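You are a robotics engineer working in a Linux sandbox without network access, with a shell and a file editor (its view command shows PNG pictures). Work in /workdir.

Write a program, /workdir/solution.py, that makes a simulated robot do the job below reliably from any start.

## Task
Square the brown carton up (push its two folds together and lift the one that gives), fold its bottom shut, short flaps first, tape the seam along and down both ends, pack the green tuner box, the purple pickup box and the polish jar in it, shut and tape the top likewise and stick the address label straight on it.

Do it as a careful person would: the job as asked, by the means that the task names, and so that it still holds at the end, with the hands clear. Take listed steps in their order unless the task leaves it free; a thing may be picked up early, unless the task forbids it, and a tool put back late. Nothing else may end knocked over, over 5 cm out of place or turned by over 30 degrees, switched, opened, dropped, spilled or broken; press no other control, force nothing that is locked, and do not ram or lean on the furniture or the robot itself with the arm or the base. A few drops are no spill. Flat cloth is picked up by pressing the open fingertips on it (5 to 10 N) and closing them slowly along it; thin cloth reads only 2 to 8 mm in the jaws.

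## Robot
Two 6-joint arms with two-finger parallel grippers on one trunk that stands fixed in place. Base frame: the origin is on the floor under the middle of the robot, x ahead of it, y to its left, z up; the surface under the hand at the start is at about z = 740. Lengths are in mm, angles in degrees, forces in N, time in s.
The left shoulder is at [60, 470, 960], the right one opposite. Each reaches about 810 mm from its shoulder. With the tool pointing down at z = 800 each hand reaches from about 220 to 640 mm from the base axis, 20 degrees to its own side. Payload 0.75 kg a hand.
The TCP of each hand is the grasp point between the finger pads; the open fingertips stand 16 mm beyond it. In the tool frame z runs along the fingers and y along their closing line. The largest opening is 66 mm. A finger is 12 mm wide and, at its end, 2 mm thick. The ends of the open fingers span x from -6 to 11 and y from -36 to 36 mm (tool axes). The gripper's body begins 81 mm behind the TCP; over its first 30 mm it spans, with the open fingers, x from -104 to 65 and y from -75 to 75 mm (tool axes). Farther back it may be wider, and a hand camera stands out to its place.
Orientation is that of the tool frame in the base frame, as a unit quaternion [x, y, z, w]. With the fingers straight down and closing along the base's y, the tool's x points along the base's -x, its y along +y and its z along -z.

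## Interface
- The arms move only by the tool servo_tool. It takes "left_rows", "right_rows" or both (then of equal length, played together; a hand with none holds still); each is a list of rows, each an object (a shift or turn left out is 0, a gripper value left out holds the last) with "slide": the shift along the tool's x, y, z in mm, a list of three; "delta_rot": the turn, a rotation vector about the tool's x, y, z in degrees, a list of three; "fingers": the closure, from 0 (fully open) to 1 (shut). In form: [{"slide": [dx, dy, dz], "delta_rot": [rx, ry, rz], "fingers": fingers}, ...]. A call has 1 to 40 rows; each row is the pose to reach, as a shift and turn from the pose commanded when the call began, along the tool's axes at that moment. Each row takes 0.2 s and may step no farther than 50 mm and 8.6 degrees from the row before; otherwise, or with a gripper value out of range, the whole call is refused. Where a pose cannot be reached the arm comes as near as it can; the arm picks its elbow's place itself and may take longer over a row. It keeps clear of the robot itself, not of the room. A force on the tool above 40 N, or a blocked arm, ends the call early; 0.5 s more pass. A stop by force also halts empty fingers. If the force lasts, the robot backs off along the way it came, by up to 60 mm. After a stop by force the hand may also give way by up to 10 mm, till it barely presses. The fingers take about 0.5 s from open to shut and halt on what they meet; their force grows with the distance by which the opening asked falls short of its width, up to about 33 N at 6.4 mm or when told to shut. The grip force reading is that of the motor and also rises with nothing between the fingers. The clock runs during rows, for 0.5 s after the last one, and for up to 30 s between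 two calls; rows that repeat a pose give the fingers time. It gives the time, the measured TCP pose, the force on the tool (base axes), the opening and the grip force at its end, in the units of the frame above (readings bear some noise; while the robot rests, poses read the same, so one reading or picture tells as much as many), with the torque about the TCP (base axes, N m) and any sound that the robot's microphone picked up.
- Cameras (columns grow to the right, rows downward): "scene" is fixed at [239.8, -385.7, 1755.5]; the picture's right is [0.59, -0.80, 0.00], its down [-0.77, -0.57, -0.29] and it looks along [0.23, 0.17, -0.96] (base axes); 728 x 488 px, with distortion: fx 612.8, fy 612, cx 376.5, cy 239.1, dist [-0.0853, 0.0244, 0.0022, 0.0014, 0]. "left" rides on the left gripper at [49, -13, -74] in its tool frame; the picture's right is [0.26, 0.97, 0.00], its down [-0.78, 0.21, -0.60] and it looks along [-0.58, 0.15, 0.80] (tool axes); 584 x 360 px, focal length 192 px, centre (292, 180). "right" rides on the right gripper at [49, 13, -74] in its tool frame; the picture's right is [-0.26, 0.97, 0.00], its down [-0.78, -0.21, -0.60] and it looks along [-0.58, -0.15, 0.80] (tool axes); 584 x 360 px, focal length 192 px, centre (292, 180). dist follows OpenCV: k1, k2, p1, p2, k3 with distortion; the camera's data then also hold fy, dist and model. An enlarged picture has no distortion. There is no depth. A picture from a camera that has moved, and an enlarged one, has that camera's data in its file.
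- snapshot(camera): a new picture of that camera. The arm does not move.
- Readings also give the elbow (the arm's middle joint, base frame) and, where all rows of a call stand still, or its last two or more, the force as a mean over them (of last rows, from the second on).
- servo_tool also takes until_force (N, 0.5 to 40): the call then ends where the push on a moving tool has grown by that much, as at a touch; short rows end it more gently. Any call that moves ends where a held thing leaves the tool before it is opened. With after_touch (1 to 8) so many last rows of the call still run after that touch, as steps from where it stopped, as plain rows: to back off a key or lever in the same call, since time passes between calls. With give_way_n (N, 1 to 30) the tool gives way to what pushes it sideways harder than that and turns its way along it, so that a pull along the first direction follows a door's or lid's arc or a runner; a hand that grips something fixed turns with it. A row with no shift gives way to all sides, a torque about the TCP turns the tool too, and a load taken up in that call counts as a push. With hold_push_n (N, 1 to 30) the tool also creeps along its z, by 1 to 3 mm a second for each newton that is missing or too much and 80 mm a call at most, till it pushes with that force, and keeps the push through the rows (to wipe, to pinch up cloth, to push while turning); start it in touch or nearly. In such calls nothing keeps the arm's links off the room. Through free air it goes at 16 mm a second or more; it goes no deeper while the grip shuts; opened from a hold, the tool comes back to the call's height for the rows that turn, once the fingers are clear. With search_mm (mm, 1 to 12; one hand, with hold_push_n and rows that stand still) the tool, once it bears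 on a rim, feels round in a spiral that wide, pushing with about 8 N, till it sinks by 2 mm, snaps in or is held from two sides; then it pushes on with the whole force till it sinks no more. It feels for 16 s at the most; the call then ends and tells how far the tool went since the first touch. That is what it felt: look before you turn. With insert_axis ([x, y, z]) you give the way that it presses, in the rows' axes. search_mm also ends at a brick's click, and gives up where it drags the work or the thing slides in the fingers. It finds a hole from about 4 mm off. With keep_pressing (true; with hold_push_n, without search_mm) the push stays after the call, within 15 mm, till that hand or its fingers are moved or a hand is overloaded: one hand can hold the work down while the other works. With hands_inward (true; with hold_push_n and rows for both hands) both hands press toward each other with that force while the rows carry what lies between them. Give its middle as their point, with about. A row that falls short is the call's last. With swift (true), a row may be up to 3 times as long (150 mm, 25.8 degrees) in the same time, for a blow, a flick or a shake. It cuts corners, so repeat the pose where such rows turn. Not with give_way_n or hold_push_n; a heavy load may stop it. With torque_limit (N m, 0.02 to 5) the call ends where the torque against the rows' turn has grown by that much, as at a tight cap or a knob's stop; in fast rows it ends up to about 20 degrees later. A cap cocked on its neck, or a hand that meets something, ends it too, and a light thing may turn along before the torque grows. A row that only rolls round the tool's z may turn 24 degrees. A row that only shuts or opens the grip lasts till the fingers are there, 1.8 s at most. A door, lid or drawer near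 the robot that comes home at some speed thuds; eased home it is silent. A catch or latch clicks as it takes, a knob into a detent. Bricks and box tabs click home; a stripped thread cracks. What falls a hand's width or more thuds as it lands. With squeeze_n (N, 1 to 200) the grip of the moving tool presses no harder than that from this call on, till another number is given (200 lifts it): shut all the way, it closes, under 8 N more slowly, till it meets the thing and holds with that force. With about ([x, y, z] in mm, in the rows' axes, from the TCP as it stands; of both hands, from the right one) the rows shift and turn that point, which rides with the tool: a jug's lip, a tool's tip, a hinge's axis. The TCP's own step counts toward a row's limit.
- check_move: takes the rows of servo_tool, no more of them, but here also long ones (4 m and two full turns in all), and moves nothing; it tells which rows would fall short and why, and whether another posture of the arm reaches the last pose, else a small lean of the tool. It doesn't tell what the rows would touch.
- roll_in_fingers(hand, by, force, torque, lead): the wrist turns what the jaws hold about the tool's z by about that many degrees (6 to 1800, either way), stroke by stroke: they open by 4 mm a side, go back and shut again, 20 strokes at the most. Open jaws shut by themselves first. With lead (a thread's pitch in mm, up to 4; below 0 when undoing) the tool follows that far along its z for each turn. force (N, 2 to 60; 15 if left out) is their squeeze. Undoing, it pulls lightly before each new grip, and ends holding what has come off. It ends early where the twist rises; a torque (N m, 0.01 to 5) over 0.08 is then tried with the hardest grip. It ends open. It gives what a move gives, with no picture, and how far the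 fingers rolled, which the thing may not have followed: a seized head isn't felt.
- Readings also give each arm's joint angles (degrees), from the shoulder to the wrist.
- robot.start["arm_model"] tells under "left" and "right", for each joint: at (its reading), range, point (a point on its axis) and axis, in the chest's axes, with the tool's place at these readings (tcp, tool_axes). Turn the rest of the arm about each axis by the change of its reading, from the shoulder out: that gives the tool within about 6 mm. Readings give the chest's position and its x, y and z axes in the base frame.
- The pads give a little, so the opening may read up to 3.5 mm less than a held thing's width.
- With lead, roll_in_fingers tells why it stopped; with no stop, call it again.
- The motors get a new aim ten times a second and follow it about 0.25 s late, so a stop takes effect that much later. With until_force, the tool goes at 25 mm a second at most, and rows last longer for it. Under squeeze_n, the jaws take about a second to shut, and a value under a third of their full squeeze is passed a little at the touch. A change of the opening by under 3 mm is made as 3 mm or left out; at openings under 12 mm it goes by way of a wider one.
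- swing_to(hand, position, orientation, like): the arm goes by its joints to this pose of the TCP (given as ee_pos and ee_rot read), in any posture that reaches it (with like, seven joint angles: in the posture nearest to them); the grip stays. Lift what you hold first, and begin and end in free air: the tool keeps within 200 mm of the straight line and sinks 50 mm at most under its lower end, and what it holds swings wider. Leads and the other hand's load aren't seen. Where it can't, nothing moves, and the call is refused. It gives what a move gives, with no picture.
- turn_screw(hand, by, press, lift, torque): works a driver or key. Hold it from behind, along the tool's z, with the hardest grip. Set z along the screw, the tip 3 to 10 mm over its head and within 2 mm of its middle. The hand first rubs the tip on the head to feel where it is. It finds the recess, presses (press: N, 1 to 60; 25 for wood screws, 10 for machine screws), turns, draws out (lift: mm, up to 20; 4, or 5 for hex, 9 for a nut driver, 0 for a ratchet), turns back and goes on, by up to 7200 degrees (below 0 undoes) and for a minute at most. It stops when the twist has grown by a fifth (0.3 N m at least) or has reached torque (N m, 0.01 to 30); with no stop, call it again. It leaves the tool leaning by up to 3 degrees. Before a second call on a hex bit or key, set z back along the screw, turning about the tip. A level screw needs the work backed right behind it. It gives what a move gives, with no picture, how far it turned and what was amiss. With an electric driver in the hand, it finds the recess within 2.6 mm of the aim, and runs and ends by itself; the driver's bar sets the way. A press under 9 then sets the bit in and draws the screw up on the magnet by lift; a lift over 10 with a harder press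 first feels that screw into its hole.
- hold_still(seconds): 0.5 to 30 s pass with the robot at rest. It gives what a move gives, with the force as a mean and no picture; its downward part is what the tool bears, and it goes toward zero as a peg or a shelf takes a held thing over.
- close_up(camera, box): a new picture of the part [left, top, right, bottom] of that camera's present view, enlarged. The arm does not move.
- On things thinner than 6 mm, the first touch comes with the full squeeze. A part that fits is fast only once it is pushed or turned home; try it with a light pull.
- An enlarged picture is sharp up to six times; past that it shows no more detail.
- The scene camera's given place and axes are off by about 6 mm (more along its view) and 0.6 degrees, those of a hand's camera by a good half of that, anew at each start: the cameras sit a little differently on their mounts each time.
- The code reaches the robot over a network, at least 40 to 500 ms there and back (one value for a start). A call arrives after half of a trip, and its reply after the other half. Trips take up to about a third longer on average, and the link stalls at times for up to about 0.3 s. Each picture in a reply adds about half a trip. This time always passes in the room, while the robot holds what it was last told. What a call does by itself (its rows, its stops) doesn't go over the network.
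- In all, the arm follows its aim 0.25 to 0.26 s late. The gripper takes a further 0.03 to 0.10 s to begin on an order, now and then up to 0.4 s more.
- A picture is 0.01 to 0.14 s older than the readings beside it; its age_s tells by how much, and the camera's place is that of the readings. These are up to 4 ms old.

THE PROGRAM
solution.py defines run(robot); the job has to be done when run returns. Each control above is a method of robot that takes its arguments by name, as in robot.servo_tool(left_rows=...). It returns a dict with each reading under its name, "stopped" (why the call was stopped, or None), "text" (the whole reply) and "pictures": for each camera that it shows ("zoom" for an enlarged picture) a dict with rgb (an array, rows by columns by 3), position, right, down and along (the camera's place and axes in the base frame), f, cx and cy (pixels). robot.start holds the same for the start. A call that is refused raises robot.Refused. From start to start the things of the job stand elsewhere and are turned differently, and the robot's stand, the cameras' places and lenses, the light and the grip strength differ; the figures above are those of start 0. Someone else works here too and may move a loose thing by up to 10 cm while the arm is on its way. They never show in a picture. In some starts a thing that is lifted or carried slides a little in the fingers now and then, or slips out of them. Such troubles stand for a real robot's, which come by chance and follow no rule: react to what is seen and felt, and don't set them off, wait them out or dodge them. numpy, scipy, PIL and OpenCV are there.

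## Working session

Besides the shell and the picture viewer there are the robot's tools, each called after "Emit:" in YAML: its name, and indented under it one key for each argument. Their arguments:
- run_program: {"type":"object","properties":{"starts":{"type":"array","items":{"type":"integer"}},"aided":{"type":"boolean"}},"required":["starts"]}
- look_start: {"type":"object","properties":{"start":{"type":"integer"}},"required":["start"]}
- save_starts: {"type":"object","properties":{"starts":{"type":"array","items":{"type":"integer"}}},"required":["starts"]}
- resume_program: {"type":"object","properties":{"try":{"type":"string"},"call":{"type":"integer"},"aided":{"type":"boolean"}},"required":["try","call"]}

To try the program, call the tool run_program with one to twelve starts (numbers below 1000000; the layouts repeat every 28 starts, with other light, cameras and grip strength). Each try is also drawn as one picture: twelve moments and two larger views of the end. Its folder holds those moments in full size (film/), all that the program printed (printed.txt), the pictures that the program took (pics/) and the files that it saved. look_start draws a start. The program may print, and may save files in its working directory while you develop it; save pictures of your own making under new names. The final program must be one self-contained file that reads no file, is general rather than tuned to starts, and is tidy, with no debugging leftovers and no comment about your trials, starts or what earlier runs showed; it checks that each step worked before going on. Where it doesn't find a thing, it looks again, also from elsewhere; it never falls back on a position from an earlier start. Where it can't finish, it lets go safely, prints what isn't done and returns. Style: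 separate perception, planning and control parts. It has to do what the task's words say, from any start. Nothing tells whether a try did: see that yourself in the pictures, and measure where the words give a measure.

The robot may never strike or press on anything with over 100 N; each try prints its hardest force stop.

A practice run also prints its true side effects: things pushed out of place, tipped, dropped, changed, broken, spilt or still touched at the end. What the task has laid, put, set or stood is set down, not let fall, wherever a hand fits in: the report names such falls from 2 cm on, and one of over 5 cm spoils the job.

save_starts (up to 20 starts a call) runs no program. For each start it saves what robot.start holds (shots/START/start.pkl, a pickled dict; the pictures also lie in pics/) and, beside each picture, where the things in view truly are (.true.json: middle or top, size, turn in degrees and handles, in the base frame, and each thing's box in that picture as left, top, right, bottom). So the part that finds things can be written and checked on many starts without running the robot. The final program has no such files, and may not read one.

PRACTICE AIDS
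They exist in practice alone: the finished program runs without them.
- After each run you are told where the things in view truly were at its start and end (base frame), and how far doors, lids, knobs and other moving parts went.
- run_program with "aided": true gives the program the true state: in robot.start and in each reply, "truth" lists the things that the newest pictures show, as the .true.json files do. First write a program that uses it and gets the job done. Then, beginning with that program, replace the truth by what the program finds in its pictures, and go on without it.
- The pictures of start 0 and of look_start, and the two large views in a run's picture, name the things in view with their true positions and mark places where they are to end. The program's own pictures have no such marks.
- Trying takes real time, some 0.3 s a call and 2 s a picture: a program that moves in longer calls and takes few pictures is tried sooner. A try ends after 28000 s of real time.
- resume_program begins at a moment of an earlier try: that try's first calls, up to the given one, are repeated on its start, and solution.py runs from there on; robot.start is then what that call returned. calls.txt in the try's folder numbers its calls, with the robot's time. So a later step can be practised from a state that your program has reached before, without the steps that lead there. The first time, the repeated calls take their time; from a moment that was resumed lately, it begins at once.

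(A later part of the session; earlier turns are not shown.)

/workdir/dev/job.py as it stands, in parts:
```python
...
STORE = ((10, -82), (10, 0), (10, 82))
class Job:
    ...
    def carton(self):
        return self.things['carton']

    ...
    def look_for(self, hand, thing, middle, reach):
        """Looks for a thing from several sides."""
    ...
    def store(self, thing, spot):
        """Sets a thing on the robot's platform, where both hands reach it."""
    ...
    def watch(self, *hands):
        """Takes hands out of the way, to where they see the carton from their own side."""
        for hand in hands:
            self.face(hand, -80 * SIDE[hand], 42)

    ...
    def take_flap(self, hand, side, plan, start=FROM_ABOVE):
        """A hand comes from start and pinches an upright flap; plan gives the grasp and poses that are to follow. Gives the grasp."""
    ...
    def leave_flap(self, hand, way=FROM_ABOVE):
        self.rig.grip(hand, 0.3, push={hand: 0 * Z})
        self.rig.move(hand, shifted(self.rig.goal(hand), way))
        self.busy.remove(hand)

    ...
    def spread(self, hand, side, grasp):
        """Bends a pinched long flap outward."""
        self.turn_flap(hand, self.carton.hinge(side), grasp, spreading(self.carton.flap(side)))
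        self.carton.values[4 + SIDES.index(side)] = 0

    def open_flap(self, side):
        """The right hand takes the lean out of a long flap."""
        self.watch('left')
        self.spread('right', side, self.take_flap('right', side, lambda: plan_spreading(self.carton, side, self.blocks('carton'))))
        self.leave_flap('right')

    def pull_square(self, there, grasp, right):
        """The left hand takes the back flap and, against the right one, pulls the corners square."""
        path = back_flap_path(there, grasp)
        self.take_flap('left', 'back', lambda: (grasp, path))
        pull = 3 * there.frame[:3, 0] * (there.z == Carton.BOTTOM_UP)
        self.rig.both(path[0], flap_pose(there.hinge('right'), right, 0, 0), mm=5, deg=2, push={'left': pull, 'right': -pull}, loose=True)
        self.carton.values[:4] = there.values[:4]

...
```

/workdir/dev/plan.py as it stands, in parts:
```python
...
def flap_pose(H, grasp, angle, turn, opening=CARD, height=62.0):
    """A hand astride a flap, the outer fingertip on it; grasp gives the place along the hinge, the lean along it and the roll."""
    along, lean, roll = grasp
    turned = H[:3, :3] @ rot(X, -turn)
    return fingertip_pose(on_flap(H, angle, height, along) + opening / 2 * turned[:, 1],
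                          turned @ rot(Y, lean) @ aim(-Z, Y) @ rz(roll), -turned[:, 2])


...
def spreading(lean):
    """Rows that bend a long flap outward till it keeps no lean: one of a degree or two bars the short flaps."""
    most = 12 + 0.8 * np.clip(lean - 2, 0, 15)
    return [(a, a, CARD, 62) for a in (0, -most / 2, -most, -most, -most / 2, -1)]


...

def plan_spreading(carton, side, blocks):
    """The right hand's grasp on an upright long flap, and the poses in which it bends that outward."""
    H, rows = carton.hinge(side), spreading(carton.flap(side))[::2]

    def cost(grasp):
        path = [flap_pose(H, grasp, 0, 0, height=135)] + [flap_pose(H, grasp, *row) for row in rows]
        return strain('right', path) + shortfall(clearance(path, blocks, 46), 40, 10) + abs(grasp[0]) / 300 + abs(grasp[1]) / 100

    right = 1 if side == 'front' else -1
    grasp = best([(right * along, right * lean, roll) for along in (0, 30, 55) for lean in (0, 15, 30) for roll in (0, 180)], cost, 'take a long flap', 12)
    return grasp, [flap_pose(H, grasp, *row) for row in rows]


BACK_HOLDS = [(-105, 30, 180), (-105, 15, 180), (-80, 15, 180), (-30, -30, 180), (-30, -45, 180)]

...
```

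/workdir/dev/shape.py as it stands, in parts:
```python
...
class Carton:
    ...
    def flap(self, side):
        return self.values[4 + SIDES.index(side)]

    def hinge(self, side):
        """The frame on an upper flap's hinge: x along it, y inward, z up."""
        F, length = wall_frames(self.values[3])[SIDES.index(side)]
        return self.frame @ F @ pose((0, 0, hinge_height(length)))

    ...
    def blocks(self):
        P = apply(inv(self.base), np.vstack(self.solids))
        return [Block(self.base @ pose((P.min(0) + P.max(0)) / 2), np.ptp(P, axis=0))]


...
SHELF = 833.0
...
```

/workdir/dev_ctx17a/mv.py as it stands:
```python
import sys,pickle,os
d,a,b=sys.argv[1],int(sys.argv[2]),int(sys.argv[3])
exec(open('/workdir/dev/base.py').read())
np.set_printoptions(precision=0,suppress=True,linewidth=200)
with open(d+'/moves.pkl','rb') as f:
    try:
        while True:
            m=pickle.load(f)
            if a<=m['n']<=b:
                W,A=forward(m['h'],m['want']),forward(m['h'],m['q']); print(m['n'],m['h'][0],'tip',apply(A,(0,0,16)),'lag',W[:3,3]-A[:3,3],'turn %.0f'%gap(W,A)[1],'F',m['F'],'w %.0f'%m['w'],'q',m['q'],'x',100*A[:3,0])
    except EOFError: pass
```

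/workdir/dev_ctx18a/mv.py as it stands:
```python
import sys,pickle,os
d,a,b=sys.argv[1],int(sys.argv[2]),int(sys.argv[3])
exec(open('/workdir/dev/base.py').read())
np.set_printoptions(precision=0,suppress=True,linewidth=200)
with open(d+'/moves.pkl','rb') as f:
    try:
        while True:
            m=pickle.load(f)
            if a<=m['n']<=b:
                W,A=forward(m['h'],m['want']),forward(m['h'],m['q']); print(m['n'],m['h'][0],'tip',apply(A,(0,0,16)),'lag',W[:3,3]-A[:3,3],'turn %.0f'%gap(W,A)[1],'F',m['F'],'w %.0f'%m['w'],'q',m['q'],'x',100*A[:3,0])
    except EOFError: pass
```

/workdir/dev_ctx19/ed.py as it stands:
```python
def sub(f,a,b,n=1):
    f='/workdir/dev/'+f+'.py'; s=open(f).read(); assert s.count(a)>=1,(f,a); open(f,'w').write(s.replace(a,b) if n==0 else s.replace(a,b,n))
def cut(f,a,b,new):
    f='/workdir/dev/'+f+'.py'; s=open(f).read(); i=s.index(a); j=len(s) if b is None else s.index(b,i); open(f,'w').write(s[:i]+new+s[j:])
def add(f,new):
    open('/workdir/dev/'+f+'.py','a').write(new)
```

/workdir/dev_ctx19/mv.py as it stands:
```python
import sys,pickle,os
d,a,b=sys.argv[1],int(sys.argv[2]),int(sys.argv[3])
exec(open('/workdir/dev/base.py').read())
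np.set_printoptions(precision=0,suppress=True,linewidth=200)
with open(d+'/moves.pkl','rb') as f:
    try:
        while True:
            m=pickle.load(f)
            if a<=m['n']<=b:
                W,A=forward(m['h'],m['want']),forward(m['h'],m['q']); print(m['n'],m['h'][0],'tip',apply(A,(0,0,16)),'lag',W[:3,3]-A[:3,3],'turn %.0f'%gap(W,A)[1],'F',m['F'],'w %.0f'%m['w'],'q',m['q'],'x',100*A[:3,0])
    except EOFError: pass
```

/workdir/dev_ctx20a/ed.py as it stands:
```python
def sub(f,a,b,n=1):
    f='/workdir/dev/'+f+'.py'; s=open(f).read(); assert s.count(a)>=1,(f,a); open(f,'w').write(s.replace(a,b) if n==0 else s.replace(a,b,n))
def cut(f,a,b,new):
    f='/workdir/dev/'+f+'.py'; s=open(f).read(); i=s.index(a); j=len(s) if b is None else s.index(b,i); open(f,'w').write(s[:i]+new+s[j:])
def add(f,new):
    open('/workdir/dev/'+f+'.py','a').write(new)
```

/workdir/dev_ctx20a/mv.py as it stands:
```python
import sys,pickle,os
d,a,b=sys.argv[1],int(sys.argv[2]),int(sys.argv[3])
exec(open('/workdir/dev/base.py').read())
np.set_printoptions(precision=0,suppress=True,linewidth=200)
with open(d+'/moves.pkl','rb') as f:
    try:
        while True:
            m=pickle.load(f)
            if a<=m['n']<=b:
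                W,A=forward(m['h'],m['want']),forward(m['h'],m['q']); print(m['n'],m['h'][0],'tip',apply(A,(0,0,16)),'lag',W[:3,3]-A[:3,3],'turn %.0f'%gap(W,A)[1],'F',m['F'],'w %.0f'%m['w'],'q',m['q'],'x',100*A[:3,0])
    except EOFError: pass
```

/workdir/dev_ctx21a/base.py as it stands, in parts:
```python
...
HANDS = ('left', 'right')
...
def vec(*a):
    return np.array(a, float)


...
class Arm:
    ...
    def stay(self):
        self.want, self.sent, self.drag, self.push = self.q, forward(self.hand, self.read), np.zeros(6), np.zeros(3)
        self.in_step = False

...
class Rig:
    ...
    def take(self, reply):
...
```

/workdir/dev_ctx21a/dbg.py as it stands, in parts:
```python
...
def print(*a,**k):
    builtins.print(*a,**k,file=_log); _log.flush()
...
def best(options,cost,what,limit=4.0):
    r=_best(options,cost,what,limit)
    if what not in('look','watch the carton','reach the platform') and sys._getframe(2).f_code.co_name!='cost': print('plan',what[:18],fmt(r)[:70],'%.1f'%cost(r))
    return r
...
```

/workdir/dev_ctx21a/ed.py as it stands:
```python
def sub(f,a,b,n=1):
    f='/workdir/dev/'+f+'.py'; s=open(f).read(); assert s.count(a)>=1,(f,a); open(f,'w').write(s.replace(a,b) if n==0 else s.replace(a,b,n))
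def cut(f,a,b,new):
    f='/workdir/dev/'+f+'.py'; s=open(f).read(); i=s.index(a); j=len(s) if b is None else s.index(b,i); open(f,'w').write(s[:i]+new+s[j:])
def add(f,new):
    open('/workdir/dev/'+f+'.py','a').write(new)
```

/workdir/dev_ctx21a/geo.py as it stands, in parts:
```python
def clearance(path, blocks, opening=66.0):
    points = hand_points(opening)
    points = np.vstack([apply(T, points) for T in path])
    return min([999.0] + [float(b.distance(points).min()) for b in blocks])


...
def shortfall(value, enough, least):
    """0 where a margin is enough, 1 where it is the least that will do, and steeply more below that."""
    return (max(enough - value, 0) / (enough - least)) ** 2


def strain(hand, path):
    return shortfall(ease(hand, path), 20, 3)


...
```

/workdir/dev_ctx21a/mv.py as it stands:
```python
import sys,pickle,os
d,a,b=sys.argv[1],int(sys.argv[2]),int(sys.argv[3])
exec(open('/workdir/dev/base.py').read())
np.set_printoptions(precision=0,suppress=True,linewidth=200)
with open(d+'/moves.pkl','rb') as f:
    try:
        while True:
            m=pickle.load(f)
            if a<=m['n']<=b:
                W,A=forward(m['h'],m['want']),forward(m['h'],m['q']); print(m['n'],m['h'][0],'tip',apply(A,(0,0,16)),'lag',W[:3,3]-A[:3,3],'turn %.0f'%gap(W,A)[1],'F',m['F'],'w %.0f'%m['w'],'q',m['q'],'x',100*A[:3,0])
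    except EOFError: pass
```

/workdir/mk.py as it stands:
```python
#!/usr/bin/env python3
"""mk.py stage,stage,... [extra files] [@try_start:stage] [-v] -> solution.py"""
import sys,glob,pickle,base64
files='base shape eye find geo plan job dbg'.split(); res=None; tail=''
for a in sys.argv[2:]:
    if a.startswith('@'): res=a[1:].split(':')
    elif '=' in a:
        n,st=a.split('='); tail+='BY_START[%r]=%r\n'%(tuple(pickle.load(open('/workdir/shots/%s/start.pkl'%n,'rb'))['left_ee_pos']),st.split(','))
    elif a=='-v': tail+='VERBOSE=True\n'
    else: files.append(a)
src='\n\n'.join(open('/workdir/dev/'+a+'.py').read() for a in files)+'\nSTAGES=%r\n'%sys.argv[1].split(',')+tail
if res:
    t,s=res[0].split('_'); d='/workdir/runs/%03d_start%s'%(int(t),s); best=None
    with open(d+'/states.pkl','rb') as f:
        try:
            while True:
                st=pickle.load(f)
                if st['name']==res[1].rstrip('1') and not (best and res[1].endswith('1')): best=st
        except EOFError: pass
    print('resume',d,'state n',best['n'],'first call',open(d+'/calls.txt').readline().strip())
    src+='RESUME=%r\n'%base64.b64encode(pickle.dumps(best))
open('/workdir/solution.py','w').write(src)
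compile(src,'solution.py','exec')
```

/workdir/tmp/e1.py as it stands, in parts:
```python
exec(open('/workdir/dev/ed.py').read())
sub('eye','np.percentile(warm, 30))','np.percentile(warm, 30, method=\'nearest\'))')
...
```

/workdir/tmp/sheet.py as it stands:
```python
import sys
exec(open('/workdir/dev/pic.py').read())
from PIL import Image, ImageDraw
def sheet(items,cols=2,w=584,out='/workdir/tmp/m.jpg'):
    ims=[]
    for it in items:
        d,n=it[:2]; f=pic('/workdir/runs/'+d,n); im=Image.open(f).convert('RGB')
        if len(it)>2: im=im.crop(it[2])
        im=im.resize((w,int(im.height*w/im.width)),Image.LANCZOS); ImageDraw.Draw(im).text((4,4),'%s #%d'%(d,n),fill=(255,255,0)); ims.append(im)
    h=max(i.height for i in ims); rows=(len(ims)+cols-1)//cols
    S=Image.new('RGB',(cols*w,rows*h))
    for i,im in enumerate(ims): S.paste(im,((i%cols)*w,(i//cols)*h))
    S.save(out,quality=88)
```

```bash
cd /workdir; cat runs/100_start35/log.txt | cut -c1-200; python3 dev/t9.py "
for spot in ((437,-197,30),(400,-160,44),(420,-200,37),(380,-120,58)):
  c=Carton((*spot,88,3,2,-1,10),Carton.TOP_UP)
  for side in ('front','back'):
    c.values[5]=10
    H,rows=c.hinge(side),spreading(c.flap(side))[::2]
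    out=[]
    for g in [(a,l,r) for a in (-80,-55,-30,0,30,55,80) for l in (-45,-30,-15,0,15,30,45) for r in (0,180)]:
        path=[flap_pose(H,g,0,0,height=135)]+[flap_pose(H,g,*row) for row in rows]
        out.append((round(strain('right',path),1),g))
    print(spot,side,sorted(out)[:12])
"; grep -n -A14 "^def strain\|^def best\|^def ease" dev/geo.py
```

```text
plan find room to work (440 -200 30) 1.3
plan fold the right fla (10 -15 0) 0.2
   see #324 0.91 435,-136,14,88,1,2,1,9 err 3,13,0,-4
   see #332 0.92 436,-197,29,88,1,2,0,10 err 1,12,0,-4
FAILED pack #333 Trouble('no way to take a long flap') best:1079 < best:2706 < plan_spreading:1350 < <lambda>:2054 < take_flap:2007
     ~ end C 511,-163,792 y-61.0 t90; wall 92; Blrfb -,89,90,90; Tlrfb 0,0,8,0
[end] #334 t=658 | L 401,80,1089 lag 0,-1,0 F -10,10,-5 w 66 | R 518,-296,979 lag 0,2,-1 F 1,1,-6 w 47
(437, -197, 30) front [(0.0, (-80, -45, 0)), (0.0, (-80, -45, 180)), (0.0, (-80, -30, 0)), (0.0, (-80, -30, 180)), (0.0, (-80, -15, 0)), (0.0, (-80, -15, 180)), (0.0, (-80, 0, 0)), (0.0, (-80, 0, 180)), (0.0, (-80, 15, 0)), (0.0, (-80, 15, 180)), (0.0, (-80, 30, 0)), (0.0, (-80, 30, 180))]
(437, -197, 30) back [(49.0, (-80, -45, 0)), (49.0, (-80, -45, 180)), (49.0, (-80, -30, 0)), (49.0, (-80, -30, 180)), (49.0, (-80, -15, 0)), (49.0, (-80, -15, 180)), (49.0, (-80, 0, 0)), (49.0, (-80, 0, 180)), (49.0, (-80, 15, 0)), (49.0, (-80, 15, 180)), (49.0, (-80, 30, 0)), (49.0, (-80, 30, 180))]
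(400, -160, 44) front [(0.0, (-80, -45, 0)), (0.0, (-80, -45, 180)), (0.0, (-80, -30, 0)), (0.0, (-80, -30, 180)), (0.0, (-80, -15, 0)), (0.0, (-80, -15, 180)), (0.0, (-80, 0, 0)), (0.0, (-80, 0, 180)), (0.0, (-80, 15, 0)), (0.0, (-80, 15, 180)), (0.0, (-80, 30, 0)), (0.0, (-80, 30, 180))]
(400, -160, 44) back [(49.0, (-80, -45, 0)), (49.0, (-80, -45, 180)), (49.0, (-80, -30, 0)), (49.0, (-80, -30, 180)), (49.0, (-80, -15, 0)), (49.0, (-80, -15, 180)), (49.0, (-80, 0, 0)), (49.0, (-80, 0, 180)), (49.0, (-80, 15, 0)), (49.0, (-80, 15, 180)), (49.0, (-80, 30, 0)), (49.0, (-80, 30, 180))]
(420, -200, 37) front [(0.0, (-80, -45, 0)), (0.0, (-80, -45, 180)), (0.0, (-80, -30, 0)), (0.0, (-80, -30, 180)), (0.0, (-80, -15, 0)), (0.0, (-80, -15, 180)), (0.0, (-80, 0, 0)), (0.0, (-80, 0, 180)), (0.0, (-80, 15, 0)), (0.0, (-80, 15, 180)), (0.0, (-80, 30, 0)), (0.0, (-80, 30, 180))]
(420, -200, 37) back [(49.0, (-80, -45, 0)), (49.0, (-80, -45, 180)), (49.0, (-80, -30, 0)), (49.0, (-80, -30, 180)), (49.0, (-80, -15, 0)), (49.0, (-80, -15, 180)), (49.0, (-80, 0, 0)), (49.0, (-80, 0, 180)), (49.0, (-80, 15, 0)), (49.0, (-80, 15, 180)), (49.0, (-80, 30, 0)), (49.0, (-80, 30, 180))]
(380, -120, 58) front [(0.0, (-80, -45, 0)), (0.0, (-80, -45, 180)), (0.0, (-80, -30, 0)), (0.0, (-80, -30, 180)), (0.0, (-80, -15, 0)), (0.0, (-80, -15, 180)), (0.0, (-80, 0, 0)), (0.0, (-80, 0, 180)), (0.0, (-80, 15, 0)), (0.0, (-80, 15, 180)), (0.0, (-80, 30, 0)), (0.0, (-80, 30, 180))]
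(380, -120, 58) back [(49.0, (-80, -45, 0)), (49.0, (-80, -45, 180)), (49.0, (-80, -30, 0)), (49.0, (-80, -30, 180)), (49.0, (-80, -15, 0)), (49.0, (-80, -15, 180)), (49.0, (-80, 0, 0)), (49.0, (-80, 0, 180)), (49.0, (-80, 15, 0)), (49.0, (-80, 15, 180)), (49.0, (-80, 30, 0)), (49.0, (-80, 30, 180))]
7:def ease(hand, path, flip=0):
8-    """How far, in degrees, an arm stays from its limits, its own body and a straight wrist along a path; below 0: out of reach."""
9-    first = postures(hand, path[0])
10-    qs = follow(hand, path, first[flip]) if first else None
11-    if qs is None or min(margin(q) for q in qs) < 0.5:
12-        return -99.0
13-    points = np.vstack([apply(T, hand_points()) for T in path])
14-    own = np.hypot(points[:, 0] - 60, points[:, 1] - 470 * SIDE[hand]).min() - 95
15-    step = np.abs(np.diff(qs, axis=0)).max() if len(qs) > 1 else 0
16-    return min(min(margin(q) for q in qs), (qs[:, 2].min() - 18), 160 - qs[:, 2].max(), np.abs(qs[:, 4]).min() - 4,
17-               PLATFORM.distance(points).min() - 8, POST.distance(points).min(), own, 60 - step)
18-
19-
20-def way_round(hand, qa, qb, blocks, held=None, attempt=0):
21-    """Joint angles that take an arm from qa to qb clear of the obstacles."""
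--
77:def strain(hand, path):
78-    return shortfall(ease(hand, path), 20, 3)
79-
80-
81:def best(options, cost, what, limit=4.0):
82-    """The option of the least cost, which has to be under the limit."""
83-    value, option = min(((cost(o), o) for o in options), key=lambda pair: pair[0], default=(np.inf, None))
84-    if value > limit:
85-        raise Trouble('no way to %s' % what)
86-    return option
```

```bash
cd /workdir; python3 dev/t9.py "
for spot in ((437,-197,30),(440,-220,30),(400,-160,44),(420,-200,37),(380,-120,58)):
 for lean in (8,17):
  c=Carton((*spot,88,3,lean,-1,lean),Carton.TOP_UP)
  for side in ('back',):
    H,rows=c.hinge(side),spreading(c.flap(side))[::2]
    out=[]
    for g in [(a,l,r) for a in (0,30,55,80) for l in (-15,0,15,30,45) for r in (0,180)]:
        path=[flap_pose(H,g,0,0,height=135)]+[flap_pose(H,g,*row) for row in rows]
        out.append((round(float(strain('left',path)),1),g))
    print(spot,lean,sorted(out)[:9])
"
```

```text
(437, -197, 30) 8 [(0.0, (80, 45, 180)), (0.6, (80, 45, 0)), (0.7, (55, 45, 0)), (0.7, (55, 45, 180)), (49.0, (0, -15, 0)), (49.0, (0, -15, 180)), (49.0, (0, 0, 0)), (49.0, (0, 0, 180)), (49.0, (0, 15, 0))]
(437, -197, 30) 17 [(0.0, (80, 45, 180)), (0.6, (80, 45, 0)), (0.7, (55, 45, 0)), (0.7, (55, 45, 180)), (49.0, (0, -15, 0)), (49.0, (0, -15, 180)), (49.0, (0, 0, 0)), (49.0, (0, 0, 180)), (49.0, (0, 15, 0))]
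(440, -220, 30) 8 [(0.2, (80, 45, 180)), (0.8, (80, 45, 0)), (49.0, (0, -15, 0)), (49.0, (0, -15, 180)), (49.0, (0, 0, 0)), (49.0, (0, 0, 180)), (49.0, (0, 15, 0)), (49.0, (0, 15, 180)), (49.0, (0, 30, 0))]
(440, -220, 30) 17 [(0.3, (80, 45, 180)), (0.8, (80, 45, 0)), (49.0, (0, -15, 0)), (49.0, (0, -15, 180)), (49.0, (0, 0, 0)), (49.0, (0, 0, 180)), (49.0, (0, 15, 0)), (49.0, (0, 15, 180)), (49.0, (0, 30, 0))]
(400, -160, 44) 8 [(0.0, (0, 45, 180)), (0.0, (30, 45, 180)), (0.0, (55, 30, 180)), (0.0, (55, 45, 180)), (0.0, (80, 30, 180)), (0.3, (80, 45, 180)), (45.0, (80, 45, 0)), (49.0, (0, -15, 0)), (49.0, (0, -15, 180))]
(400, -160, 44) 17 [(0.0, (55, 30, 180)), (0.0, (80, 30, 180)), (0.1, (0, 45, 180)), (0.6, (30, 45, 180)), (1.6, (55, 45, 180)), (3.4, (80, 45, 180)), (19.9, (80, 45, 0)), (26.6, (55, 45, 0)), (33.4, (30, 45, 0))]
(420, -200, 37) 8 [(0.0, (55, 45, 180)), (0.0, (80, 45, 180)), (49.0, (0, -15, 0)), (49.0, (0, -15, 180)), (49.0, (0, 0, 0)), (49.0, (0, 0, 180)), (49.0, (0, 15, 0)), (49.0, (0, 15, 180)), (49.0, (0, 30, 0))]
(420, -200, 37) 17 [(0.0, (55, 45, 180)), (0.1, (80, 45, 180)), (49.0, (0, -15, 0)), (49.0, (0, -15, 180)), (49.0, (0, 0, 0)), (49.0, (0, 0, 180)), (49.0, (0, 15, 0)), (49.0, (0, 15, 180)), (49.0, (0, 30, 0))]
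(380, -120, 58) 8 [(0.0, (0, 30, 180)), (0.0, (30, 30, 0)), (0.0, (30, 30, 180)), (0.0, (55, 15, 180)), (0.0, (55, 30, 0)), (0.0, (55, 30, 180)), (0.0, (80, 15, 180)), (0.0, (80, 30, 0)), (0.0, (80, 30, 180))]
(380, -120, 58) 17 [(0.0, (0, 30, 180)), (0.0, (30, 30, 180)), (0.0, (55, 15, 180)), (0.0, (55, 30, 180)), (0.0, (80, 15, 180)), (0.0, (80, 30, 180)), (0.5, (0, 45, 180)), (0.6, (0, 45, 0)), (0.7, (0, 30, 0))]
```

```bash
cd /workdir; cat > tmp/e2.py <<'EOF'
exec(open('/workdir/dev/ed.py').read())
cut('plan','def plan_spreading','BACK_HOLDS =','''def plan_spreading(hand, carton, side, blocks):
    """A hand's grasp on an upright long flap, and the poses in which it bends that outward."""
    H, rows = carton.hinge(side), spreading(carton.flap(side))[::2]

    def cost(grasp):
        path = [flap_pose(H, grasp, 0, 0, height=135)] + [flap_pose(H, grasp, *row) for row in rows]
        return strain(hand, path) + shortfall(clearance(path, blocks, 46), 40, 10) + grasp[0] / 300 + grasp[1] / 100

    grasp = best([(along, lean, roll) for along in (0, 30, 55, 80) for lean in (0, 15, 30, 45) for roll in (0, 180)], cost, 'take a long flap', 12)
    return grasp, [flap_pose(H, grasp, *row) for row in rows]


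''')
cut('job','    def open_flap(self','    def pull_square','''    def open_flap(self, side):
        """Takes the lean out of a long flap."""
        hand, other = HANDS if side == 'back' else HANDS[::-1]
        self.watch(other)
        self.spread(hand, side, self.take_flap(hand, side, lambda: plan_spreading(hand, self.carton, side, self.blocks('carton'))))
        self.leave_flap(hand)

''')
EOF
python3 tmp/e2.py; grep -n "^HANDS" dev/base.py; ./mk.py pack @99_35:turn_over
```

```text
10:HANDS = ('left', 'right')
resume /workdir/runs/099_start35 state n 319 first call 1 2.3 s servo_tool
```

Emit:
resume_program:
  try: "099_start35"
  call: 319
  aided: true

```text
start 35: the program ran to its end; ended at 871 s after 147 calls; force stops 0; side effects: none; picture: runs/101_start35/film.png
truly, at the start (base frame, mm): green tuner box middle [477.0, 205.0, 757.0], turned -22.0 degrees; brown carton inside top [410.0, -117.0, 828.0], turned -102.0 degrees; purple pickup box middle [381.0, 73.0, 759.0], turned 147.0 degrees; polish jar middle [502.0, 91.0, 761.0], turned -152.0 degrees; address label middle [616.0, 142.0, 815.0], turned -114.0 degrees; brown carton front bottom flap middle [362.0, -107.0, 742.0], turned to 0.0 degrees (shut 90.0, open 0.0); brown carton left bottom flap middle [373.0, -73.0, 749.0], turned to 0.0 degrees (shut 90.0, open 0.0); brown carton back bottom flap middle [326.0, -273.0, 752.0], turned to 0.0 degrees (shut 90.0, open 0.0); brown carton left wall middle [461.0, -92.0, 749.0], turned to 2.0 degrees (shut 90.0, open 0.0); brown carton back wall middle [418.0, -293.0, 752.0], turned to 178.0 degrees (shut 90.0, open 0.0); brown carton left top flap middle [549.0, -111.0, 749.0], turned to 0.0 degrees (shut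 90.0, open 0.0); brown carton front top flap middle [545.0, -146.0, 742.0], turned to 0.0 degrees (shut 90.0, open 0.0); brown carton back top flap middle [509.0, -312.0, 752.0], turned to 0.0 degrees (shut 90.0, open 0.0); label feeder middle [670.0, 118.0, 777.0], turned -114.0 degrees
truly, at the end (base frame, mm): brown carton middle [506.0, -168.0, 792.0], turned -64.0 degrees; green tuner box middle [403.0, -159.0, 764.0], turned -63.0 degrees; purple pickup box middle [401.0, -162.0, 800.0], turned 116.0 degrees; polish jar middle [448.0, -255.0, 768.0], turned -38.0 degrees; address label middle [616.0, 142.0, 815.0], turned -114.0 degrees; brown carton left top flap middle [373.0, -95.0, 882.0], turned to 0.4 degrees (shut 90.0, open 0.0); brown carton back top flap middle [347.0, -239.0, 886.0], turned to 0.5 degrees (shut 90.0, open 0.0); brown carton front top flap middle [502.0, -170.0, 886.0], turned to 5.3 degrees (shut 90.0, open 0.0); brown carton right top flap middle [480.0, -314.0, 882.0], turned to -0.6 degrees (shut 90.0, open 0.0); brown carton left wall middle [373.0, -95.0, 792.0], turned to 92.0 degrees (shut 90.0, open 0.0); brown carton back wall middle [347.0, -240.0, 792.0], turned to 88.0 degrees (shut 90.0, open 0.0); brown carton left bottom flap middle [390.0, -134.0, 745.0], turned to 89.7 degrees (shut 90.0, open 0.0); brown carton back bottom flap middle [386.0, -220.0, 742.0], turned to 90.0 degrees (shut 90.0, open 0.0); brown carton front bottom flap middle [467.0, -187.0, 742.0], turned to 90.0 degrees (shut 90.0, open 0.0); brown carton right wall middle [480.0, -313.0, 792.0], turned to 92.0 degrees (shut 90.0, open 0.0); brown carton right bottom flap middle [462.0, -274.0, 745.0], turned to 89.7 degrees (shut 90.0, open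 0.0)
truly, parts that move: brown carton front bottom flap turns from 90 (shut) to 0 (open) degrees: 0 at the start, 0 to 90.1 on the way, 90 at the end; brown carton left bottom flap turns from 90 (shut) to 0 (open) degrees: 0 at the start, 0 to 89.8 on the way, 89.7 at the end; brown carton back bottom flap turns from 90 (shut) to 0 (open) degrees: 0 at the start, 0 to 90.1 on the way, 90 at the end; brown carton left wall turns from 90 (shut) to 0 (open) degrees: 2 at the start, 2 to 92 on the way, 92 at the end; brown carton back wall turns from 90 (shut) to 0 (open) degrees: 178 at the start, 88 to 178 on the way, 88 at the end; brown carton left top flap turns from 90 (shut) to 0 (open) degrees: 0 at the start, 0 to 0.4 on the way, 0.4 at the end; brown carton front top flap turns from 90 (shut) to 0 (open) degrees: 0 at the start, 0 to 8.2 on the way, 5.3 at the end; brown carton back top flap turns from 90 (shut) to 0 (open) degrees: 0 at the start, 0 to 0.6 on the way, 0.5 at the end
```

```bash
cd /workdir; cat runs/101_start35/log.txt | cut -c1-200; cat > dev/x.py <<'EOF'
def x_tipped(j):
    j.rig.take(j.rig.robot.start)
    for a in j.rig.arm.values(): a.stay()
    for n, s in (('green tuner box', STORE[0]), ('polish jar', STORE[1])):
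        j.things[n].values, j.things[n].z = vec(*s, 0), SHELF
    t = j.things['purple pickup box']
    j.look_for('left', t, (312, 15), 160)
    j.store(t, STORE[2])
    print('size', t.size)
EOF
./mk.py x_tipped,square_up,stand_up,close_flaps,tape,turn_over,pack,close_flaps,tape,label x @99_50:survey
```

```text
plan find room to work (440 -200 30) 1.3
plan fold the right fla (10 -15 0) 0.2
   see #324 0.89 435,-137,14,88,1,2,1,9 err 3,13,0,-4
   see #332 0.93 436,-198,29,88,2,2,0,10 err 1,12,0,-4
plan take a long flap (80 45 180) 0.7
   see #337 0.94 435,-200,30,88,2,3,1,9 err 1,10,1,-4
plan reach the polish j (0,0,26 0.15 -40) 1.2
plan reach the polish j (0,0,26 0.075 120) 1.2
   see #359 0.94 427,-201,27,88,2,3,0,6 err 0,11,0,-4
[BLOCKED] #362 t=725 | R 460,-254,845 lag -5,-2,-11 F 3,3,11 w 48
   see #367 0.95 427,-200,27,88,3,2,-1,7 err 1,12,0,-4
[BLOCKED] #370 t=735 | R 462,-255,845 lag -6,-1,-11 F 2,2,11 w 48
   see #375 0.94 428,-200,27,88,3,2,-1,8 err 1,12,0,-4
[put] #384 t=753 | R 449,-258,818 lag 2,0,1 F -1,-1,-8 w 66
plan reach the green tu (0,0,26 0.075 360) 1.3
   see #398 0.82 428,-199,27,88,1,1,1,9 err 2,13,0,-4
[BLOCKED] #401 t=784 | R 413,-149,846 lag -8,-3,-12 F 5,2,12 w 50
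   see #406 0.83 428,-199,27,88,0,1,1,9 err 2,13,0,-4
[BLOCKED] #409 t=794 | R 410,-150,846 lag -5,-3,-12 F 3,2,10 w 50
   see #414 0.84 428,-200,27,88,0,1,2,9 err 1,12,0,-4
[put] #423 t=812 | R 398,-158,818 lag 2,2,1 F -2,0,-8 w 66
plan reach the purple p (0,0,26 0.15 360) 1.2
   see #437 0.83 429,-199,27,88,0,2,2,9 err 2,11,1,-4
[BLOCKED] #441 t=841 | R 413,-146,857 lag -8,-2,-22 F 4,0,17 w 51
   see #446 0.85 429,-199,27,88,0,2,2,8 err 2,11,1,-4
[BLOCKED] #450 t=851 | R 415,-146,856 lag -10,-3,-22 F 0,-2,18 w 51
   see #455 0.84 429,-199,27,88,0,2,2,8 err 2,12,1,-4
[put] #464 t=868 | R 398,-152,853 lag 1,1,1 F -2,0,-7 w 66
     ~ pack done #466 t=870 cpu 11: C 506,-168,792 y-64.0 t90; wall 92; Blrfb 89,89,90,90; Tlrfb 0,0,5,0
resume /workdir/runs/099_start50 state n 30 first call 1 3.2 s servo_tool
```

Emit:
resume_program:
  try: "099_start50"
  call: 72
  aided: true

```text
start 50: the program ran to its end; ended at 610 s after 193 calls; force stops 0; side effects: pc pickup is still touched; pc tuners is still touched; pc polish is still touched; picture: runs/102_start50/film.png
truly, at the start (base frame, mm): brown carton middle [500.0, -168.0, 742.0], turned -115.0 degrees; green tuner box middle [454.0, 132.0, 757.0], turned -8.0 degrees; brown carton inside top [459.0, -149.0, 828.0], turned -115.0 degrees; purple pickup box middle [413.0, 21.0, 759.0], turned -163.0 degrees; polish jar middle [437.0, 256.0, 761.0], turned -67.0 degrees; address label middle [611.0, 45.0, 815.0], turned -86.0 degrees; brown carton back bottom flap middle [343.0, -282.0, 752.0], turned to 0.0 degrees (shut 90.0, open 0.0); brown carton front bottom flap middle [415.0, -128.0, 742.0], turned to 0.0 degrees (shut 90.0, open 0.0); brown carton right bottom flap middle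 [331.0, -315.0, 745.0], turned to -0.0 degrees (shut 90.0, open 0.0); brown carton back wall middle [428.0, -322.0, 752.0], turned to 178.0 degrees (shut 90.0, open 0.0); brown carton left bottom flap middle [433.0, -98.0, 749.0], turned to 0.0 degrees (shut 90.0, open 0.0); brown carton left wall middle [515.0, -136.0, 749.0], turned to 2.0 degrees (shut 90.0, open 0.0); brown carton back top flap middle [513.0, -362.0, 752.0], turned to 0.0 degrees (shut 90.0, open 0.0); brown carton front top flap middle [585.0, -208.0, 742.0], turned to 0.0 degrees (shut 90.0, open 0.0); brown carton left top flap middle [596.0, -174.0, 749.0], turned to 0.0 degrees (shut 90.0, open 0.0); label feeder middle [670.0, 49.0, 777.0], turned -86.0 degrees
truly, at the end (base frame, mm): brown carton middle [345.0, -226.0, 876.0], turned -10.0 degrees; green tuner box middle [12.0, -85.0, 850.0], turned -179.0 degrees; brown carton inside top [360.0, -140.0, 921.0], turned -10.0 degrees; purple pickup box middle [-13.0, 81.0, 878.0], turned -75.0 degrees; polish jar middle [12.0, -3.0, 854.0], turned -66.0 degrees; address label middle [611.0, 45.0, 815.0], turned -86.0 degrees; brown carton left bottom flap middle [285.0, -140.0, 966.0], turned to 0.5 degrees (shut 90.0, open 0.0); brown carton back bottom flap middle [462.0, -99.0, 970.0], turned to 0.0 degrees (shut 90.0, open 0.0); brown carton front bottom flap middle [345.0, -227.0, 970.0], turned to -1.2 degrees (shut 90.0, open 0.0); brown carton left wall middle [284.0, -139.0, 876.0], turned to 56.8 degrees (shut 90.0, open 0.0); brown carton back wall middle [462.0, -99.0, 876.0], turned to 123.2 degrees (shut 90.0, open 0.0); brown carton right bottom flap middle [523.0, -185.0, 966.0], turned to 0.2 degrees (shut 90.0, open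 0.0); brown carton left top flap middle [284.0, -139.0, 787.0], turned to -1.2 degrees (shut 90.0, open 0.0); brown carton right wall middle [523.0, -185.0, 876.0], turned to 56.8 degrees (shut 90.0, open 0.0); brown carton back top flap middle [462.0, -99.0, 783.0], turned to 0.0 degrees (shut 90.0, open 0.0); brown carton front top flap middle [345.0, -225.0, 783.0], turned to 1.1 degrees (shut 90.0, open 0.0)
truly, parts that move: brown carton back bottom flap turns from 90 (shut) to 0 (open) degrees: 0 at the start, 0 to 0.7 on the way, 0 at the end; brown carton front bottom flap turns from 90 (shut) to 0 (open) degrees: 0 at the start, -3.2 to 2.6 on the way, -1.2 at the end; brown carton right bottom flap turns from 90 (shut) to 0 (open) degrees: -0 at the start, -0 to 0.2 on the way, 0.2 at the end; brown carton back wall turns from 90 (shut) to 0 (open) degrees: 178 at the start, 45 to 178 on the way, 123.2 at the end; brown carton left bottom flap turns from 90 (shut) to 0 (open) degrees: 0 at the start, 0 to 7.4 on the way, 0.5 at the end; brown carton left wall turns from 90 (shut) to 0 (open) degrees: 2 at the start, 2 to 135 on the way, 56.8 at the end; brown carton back top flap turns from 90 (shut) to 0 (open) degrees: 0 at the start, 0 to 0 on the way, 0 at the end; brown carton front top flap turns from 90 (shut) to 0 (open) degrees: 0 at the start, 0 to 7.1 on the way, 1.1 at the end
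FAILED stand_up Trouble('the carton is not to be seen')
```

```bash
cd /workdir; cat runs/102_start50/log.txt | cut -c1-220; ls runs/102_start50/pics | head -80 | tr '\n' ' '; cat dev/pic.py
```

```text
plan reach the purple p (0,0,26 0) 0.0
plan reach the purple p (0,0,26 0) 0.0
plan reach the purple p (0,0,26 0) 0.0
[put] #50 t=224 | L 7,85,901 lag 2,-3,2 F 0,1,-8 w 66 q 98,11,103,0,66,97
size (90.0, 38.0, 52.0)
     ~ x_tipped done #51 t=224 cpu 1: C 500,-168,742 y-115.0 t0; wall -
plan find room for the  435,-140,740 1.2
plan slide the carton 0,-85,26 0.0
   see #57 0.73 498,-171,-26,2,0,0,0,1 err -2,-3,-1,0
   see #71 0.72 488,-151,-26,2,-1,0,1,2 err -3,-3,0,0
plan find room for the  435,-140,740 1.7
plan slide the carton 0,-85,26 0.0
   see #76 0.72 492,-151,-27,1,-1,-1,-1,5 err 1,-3,-1,-1
   see #90 0.72 488,-150,-26,2,-1,0,1,3 err -2,-3,-1,0
plan find room for the  435,-140,740 3.2
plan slide the carton 0,-85,26 0.0
   see #95 0.74 490,-150,-27,1,-1,-1,-2,5 err 0,-3,-2,-1
   see #109 0.71 487,-148,-25,2,-1,0,0,3 err -2,-3,-1,0
plan find room for the  435,-140,740 5.7
plan slide the carton 0,-85,26 0.0
   see #114 0.73 490,-148,-26,1,-1,-1,-1,5 err 1,-3,-2,-1
   see #128 0.72 486,-148,-25,2,-1,0,1,3 err -3,-3,-1,0
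plan find room for the  486,-148,740 6.0
plan square the carton ((-60 180) 50) 5.1
   see #133 0.67 0.67 0.67 488,-150,-25,2,-1,-1,-1,4 err -1,-5,-1,0
[bend_corners] #172 t=498 | R 410,-259,921 lag -1,-1,1 F 10,4,0 w 66
     ~  C 478,-181,742 y-116.0 t0; wall 85
[lift_fold] #175 t=502 | L 446,108,1153 lag 0,0,1 F -14,7,-11 w 0 | R 401,-279,991 lag 0,1,1 F -2,-1,-7 w 66
     ~  C 478,-181,742 y-116.0 t0; wall 71
   see #181 0.74 475,-185,-27,72,1,-1,-1,0 err -3,-4,-1,0
     ~ square_up done #182 t=510 cpu 62: C 478,-181,742 y-116.0 t0; wall 71
plan stand the carton u ((350 -230 20) (-1 50 28 0)) 0.6
   see #188 0.58 0.58 0.58 475,-185,-27,72,1,-1,-1,-4 err -3,-4,-1,0
   see #197 0.66 0.66 0.65 506,-185,-20,72,1,-1,-1,-1 err -2,-4,-1,0
plan stand the carton u ((360 -230 40) (1 50 20 0)) 0.2
   see #202 0.73 506,-185,-20,71,2,-1,0,0 err -2,-4,-1,0
   see #222 0.26 0.26 0.34 0.27 0.27 0.42 0.20 0.20 0.37 360,-230,46,82,0,0,0,0 err -44,-69,-34,25
FAILED stand_up #222 Trouble('the carton is not to be seen') see_carton:1856 < see:2687 < stand_up:1992 < run:2657
     ~ end C 345,-226,876 y-10.0 t90; wall 56; Blrfb 0,0,-1,0; Tlrfb -1,-,1,0
[end] #223 t=608 | L 273,4,1129 lag 1,0,1 F 5,-9,5 w 0 | R 264,-323,1202 lag -2,-2,3 F 1,1,-6 w 46
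097_left.json 097_left.png 100_left.json 100_left.png 102_left.json 102_left.png 104_left.json 104_left.png 118_scene.json 118_scene.png 123_left.json 123_left.png 124_right.json 124_right.png 125_scene.json 125_scene.png 138_left.json 138_left.png 139_right.json 139_right.png 140_scene.json 140_scene.png 144_left.json 144_left.png 145_right.json 145_right.png 146_scene.json 146_scene.png 159_left.json 159_left.png 160_right.json 160_right.png 161_scene.json 161_scene.png 165_left.json 165_left.png 166_right.json 166_right.png 167_scene.json 167_scene.png 180_left.json 180_left.png 181_right.json 181_right.png 182_scene.json 182_scene.png 186_left.json 186_left.png 187_right.json 187_right.png 188_scene.json 188_scene.png 201_left.json 201_left.png 202_right.json 202_right.png 203_scene.json 203_scene.png 206_left.json 206_left.png 207_right.json 207_right.png 209_scene.json 209_scene.png 251_scene.json 251_scene.png 254_scene.json 254_scene.png 257_left.json 257_left.png 258_right.json 258_right.png 259_scene.json 259_scene.png 260_scene.json 260_scene.png 264_left.json 264_left.png 265_right.json 265_right.png import glob,re,os
def pic(d,n):
    """the picture file of call n"""
    calls=[l.split() for l in open(d+'/calls.txt').read().split('\n') if l[:1].isdigit()]
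    shots=[int(c[0]) for c in calls if c[-1] in('snapshot','close_up')]
    fs=[f for f in sorted(glob.glob(d+'/pics/*.png')) if not os.path.basename(f).startswith('000')]
    return fs[shots.index(n)-len(shots)]
```

```bash
cd /workdir; python3 -c "
exec(open('/workdir/tmp/sheet.py').read())
d='102_start50'
import re
calls=[l.split() for l in open('runs/'+d+'/calls.txt').read().split('\n') if l[:1].isdigit()]
print([c[0] for c in calls if c[-1]=='snapshot'])
"; python3 dev/mv.py runs/102_start50 30 75 | cut -c1-170;  python3 dev/mv.py runs/102_start50 183 215 | cut -c1-170
```

```text
['5', '6', '7', '10', '11', '14', '15', '18', '19', '23', '24', '27', '28', '29', '30', '33', '47', '49', '62', '75', '77', '79', '81', '93', '97', '98', '99', '111', '112', '113', '116', '117', '118', '130', '131', '132', '135', '136', '137', '149', '150', '151', '154', '155', '156', '168', '169', '170', '173', '174', '175', '215', '218', '221', '222', '223', '224', '228', '229', '230', '237', '238', '239', '242', '243', '244', '252', '253', '254', '257', '258', '259', '261', '263', '264', '265']
31 l tip [ 276.  111. 1007.] lag [-2.  0. -0.] turn 0 F [ 0. -0. -7.] w 66 q [ 59.  -2. 101.   1.  61.  -3.] x [-46.  83. -33.]
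34 l tip [324.  -2. 857.] lag [ 0. -2. -2.] turn 0 F [-9. 17. -1.] w 66 q [61. 43. 59. -0. 78. 10.] x [-63.  77.   0.]
36 l tip [332.  23. 855.] lag [-1. -1.  0.] turn 0 F [  8. -13.  -3.] w 66 q [ 59.  39.  67.  -0.  74. 109.] x [-64. -77.  -0.]
38 l tip [315.  46. 854.] lag [-1. -1.  1.] turn 0 F [ 10. -15.  -2.] w 66 q [ 59.  33.  77.  -0.  69. 109.] x [-65. -76.  -0.]
40 l tip [327.  32. 821.] lag [-1. -1. -1.] turn 0 F [-8. 12.  2.] w 66 q [ 59.  39.  74.  -0.  67. 109.] x [-64. -77.  -0.]
41 l tip [327.  33. 797.] lag [-2. -2. -2.] turn 0 F [ 2. -3.  5.] w 66 q [ 59.  41.  75.  -0.  63. 110.] x [-63. -78.  -0.]
42 l tip [327.  33. 774.] lag [-2. -2. -2.] turn 0 F [ 2. -2.  4.] w 66 q [ 59.  44.  76.  -0.  61. 110.] x [-63. -78.  -0.]
43 l tip [327.  33. 753.] lag [-2. -2. -3.] turn 0 F [ 2. -3.  4.] w 66 q [ 59.  46.  76.  -0.  58. 110.] x [-63. -78.  -0.]
44 l tip [328.  33. 752.] lag [-2. -2. -2.] turn 0 F [ 3. -4.  6.] w 38 q [ 59.  46.  76.  -0.  58. 110.] x [-63. -78.  -0.]
45 l tip [326.  33. 832.] lag [-0. -2.  3.] turn 1 F [-1.  1. -8.] w 38 q [ 59.  39.  73.  -0.  69. 110.] x [-63. -78.  -1.]
46 l tip [ 10.  82. 902.] lag [-0. -0.  1.] turn 0 F [ 1. -2.  3.] w 38 q [ 97.  12. 103.   0.  66.  97.] x [-100.   -0.   -0.]
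47 l tip [  9.  83. 856.] lag [ 1. -1. -1.] turn 0 F [-0. -4.  4.] w 38 q [ 97.  15. 107.   0.  57.  97.] x [-100.    0.    0.]
48 l tip [  8.  82. 842.] lag [ 2. -0. -1.] turn 0 F [-0. -2.  6.] w 38 q [ 97.  17. 108.   0.  55.  97.] x [-100.    0.    0.]
49 l tip [  8.  82. 842.] lag [ 2. -0. -1.] turn 0 F [-0.  1. -0.] w 66 q [ 97.  17. 108.   0.  55.  97.] x [-100.    0.    1.]
50 l tip [  7.  85. 901.] lag [ 2. -3.  2.] turn 1 F [ 0.  1. -8.] w 66 q [ 98.  11. 103.   0.  66.  97.] x [-100.    1.    1.]
52 l tip [ 424.   28. 1042.] lag [ 1. -1. -0.] turn 0 F [-9.  7. -3.] w 66 q [ 42.  20.  72.  27.  58. -46.] x [-14.  76. -63.]
53 r tip [ 463. -249.  861.] lag [-3.  2. -6.] turn 1 F [-12.  -7.  -0.] w 66 q [29. 26. 89. -1. 64. 56.] x [-90.  44.  -2.]
58 r tip [ 460. -247.  760.] lag [ 1. -0. -0.] turn 0 F [3. 2. 3.] w 66 q [29. 36. 93.  0. 51. 55.] x [-90.  44.   0.]
59 r tip [ 460. -247.  757.] lag [ 0. -1.  0.] turn 0 F [3. 2. 4.] w 66 q [29. 37. 93.  0. 50. 55.] x [-90.  44.   0.]
60 r tip [ 459. -247.  754.] lag [ 1. -0. -0.] turn 0 F [1. 1. 4.] w 66 q [29. 37. 93.  0. 50. 55.] x [-90.  44.   0.]
61 r tip [ 459. -247.  752.] lag [ 1. -0. -1.] turn 0 F [2. 3. 4.] w 66 q [29. 37. 93.  0. 49. 55.] x [-90.  44.   0.]
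62 r tip [ 459. -247.  750.] lag [ 1. -0. -2.] turn 0 F [2. 1. 6.] w 66 q [29. 37. 93.  0. 49. 55.] x [-90.  44.   0.]
63 r tip [ 459. -247.  750.] lag [ 1.  0. -5.] turn 0 F [-0. -1. 11.] w 66 q [29. 37. 93.  0. 49. 55.] x [-90.  44.   0.]
64 r tip [ 460. -247.  749.] lag [ 1.  0. -4.] turn 0 F [ 3.  2. 16.] w 66 q [29. 37. 93.  0. 49. 55.] x [-90.  45.   0.]
65 r tip [ 438. -227.  751.] lag [-3.  2. -6.] turn 1 F [12.  5. -0.] w 66 q [33. 36. 96.  0. 47. 33.] x [-100.    0.   -1.]
66 r tip [ 435. -223.  750.] lag [-0. -2. -5.] turn 1 F [7. 3. 1.] w 66 q [33. 36. 96.  0. 47. 33.] x [-100.   -1.   -1.]
67 r tip [ 434. -223.  854.] lag [ 1. -2.  1.] turn 1 F [-2. -2. -7.] w 66 q [33. 25. 92.  0. 63. 33.] x [-100.   -1.    0.]
68 r tip [ 399. -499. 1041.] lag [ 1. -1.  1.] turn 0 F [11. -4.  2.] w 66 q [ -27.   -0.  100.   37.   93. -109.] x [-14. -76. -63.]
72 l tip [ 416.   48. 1040.] lag [-1. -0.  2.] turn 0 F [ 13. -11.   3.] w 66 q [ 41.  16.  79.  28.  57. -49.] x [-14.  76. -63.]
73 r tip [ 448. -228.  856.] lag [ 2.  1. -1.] turn 0 F [-9. -7.  1.] w 66 q [32. 26. 89.  0. 64. 58.] x [-90.  44.   0.]
183 l tip [ 427.   66. 1119.] lag [0. 1. 0.] turn 0 F [-12.  10.  -7.] w 0 q [ 38.  16.  63.  26.  72. -44.] x [-13.  77. -63.]
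185 r tip [ 283. -224.  960.] lag [-0.  1.  2.] turn 0 F [0. 2. 5.] w 46 q [ 81.   9. 120. -57.  86. 132.] x [-41.  21. -89.]
189 r tip [ 317. -290.  872.] lag [-1. -0. -1.] turn 0 F [ 1.  9. -6.] w 46 q [ 72.  15. 136. -68.  70. 149.] x [-42.  21. -88.]
190 r tip [ 318. -290.  872.] lag [-2. -0. -1.] turn 0 F [ 2.  8. -6.] w 0 q [ 72.  15. 136. -68.  70. 149.] x [-42.  21. -88.]
191 r tip [ 318. -291.  872.] lag [-2.  0. -1.] turn 1 F [ 1.  6. -6.] w 46 q [ 72.  15. 136. -68.  70. 149.] x [-42.  21. -88.]
192 r tip [ 284. -224.  871.] lag [-1.  1.  0.] turn 1 F [-1. -9.  2.] w 46 q [ 81.  21. 124. -60.  77. 145.] x [-42.  20. -89.]
194 r tip [ 428. -481. 1117.] lag [-0. -2.  2.] turn 0 F [ 0.  0. -7.] w 46 q [-23.   3.  81.  39. 103. -96.] x [-14. -77. -63.]
198 l tip [ 462.   65. 1119.] lag [ 0. -0.  1.] turn 0 F [-16.  10. -10.] w 0 q [ 36.  23.  52.  27.  76. -44.] x [-14.  76. -63.]
199 r tip [404. -19. 964.] lag [-1.  0. -1.] turn 0 F [1. 4. 4.] w 46 q [ 74.  45.  62. -70.  87. 107.] x [-32.  11. -94.]
203 r tip [444. -84. 874.] lag [-1.  1. -0.] turn 0 F [-2. -1.  3.] w 46 q [ 67.  45.  82. -76.  76. 125.] x [-32.  11. -94.]
204 r tip [447. -80. 880.] lag [-3. -3. -7.] turn 2 F [-1. -1.  4.] w 6 q [ 67.  45.  82. -77.  76. 127.] x [-29.  14. -95.]
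205 r tip [465. -41. 884.] lag [ -5.   2. -10.] turn 1 F [ -8. -16.   8.] w 2 q [ 67.  53.  64. -74.  79. 115.] x [-31.  10. -95.]
206 r tip [ 314. -107.  978.] lag [ 2. -1. -7.] turn 1 F [-10. -10.   3.] w 2 q [ 53.  33.  57.   5. 109.  14.] x [-72. -60.  33.]
207 r tip [ 315. -107.  972.] lag [ 1. -1. -0.] turn 0 F [-3. -4.  1.] w 46 q [ 53.  34.  57.   5. 109.  13.] x [-72. -61.  35.]
208 r tip [ 320. -104. 1021.] lag [ 0. -0.  1.] turn 0 F [10. 14.  6.] w 46 q [55. 18. 70. -0. 92. 15.] x [-76. -64.   0.]
209 r tip [ 334. -460. 1130.] lag [-2. -1.  1.] turn 0 F [ 9. -4.  5.] w 46 q [-26. -15.  99.  39. 105. -99.] x [-14. -77. -63.]
213 l tip [ 325.   43. 1171.] lag [-0.  2.  1.] turn 0 F [ 11. -10.   8.] w 0 q [ 51.   6.  67.  19.  73. -29.] x [-14.  77. -63.]
214 r tip [ 333. -460. 1130.] lag [-1. -1.  2.] turn 0 F [ 7. -2.  3.] w 46 q [-26. -15.  99.  39. 105. -99.] x [-14. -76. -63.]
```

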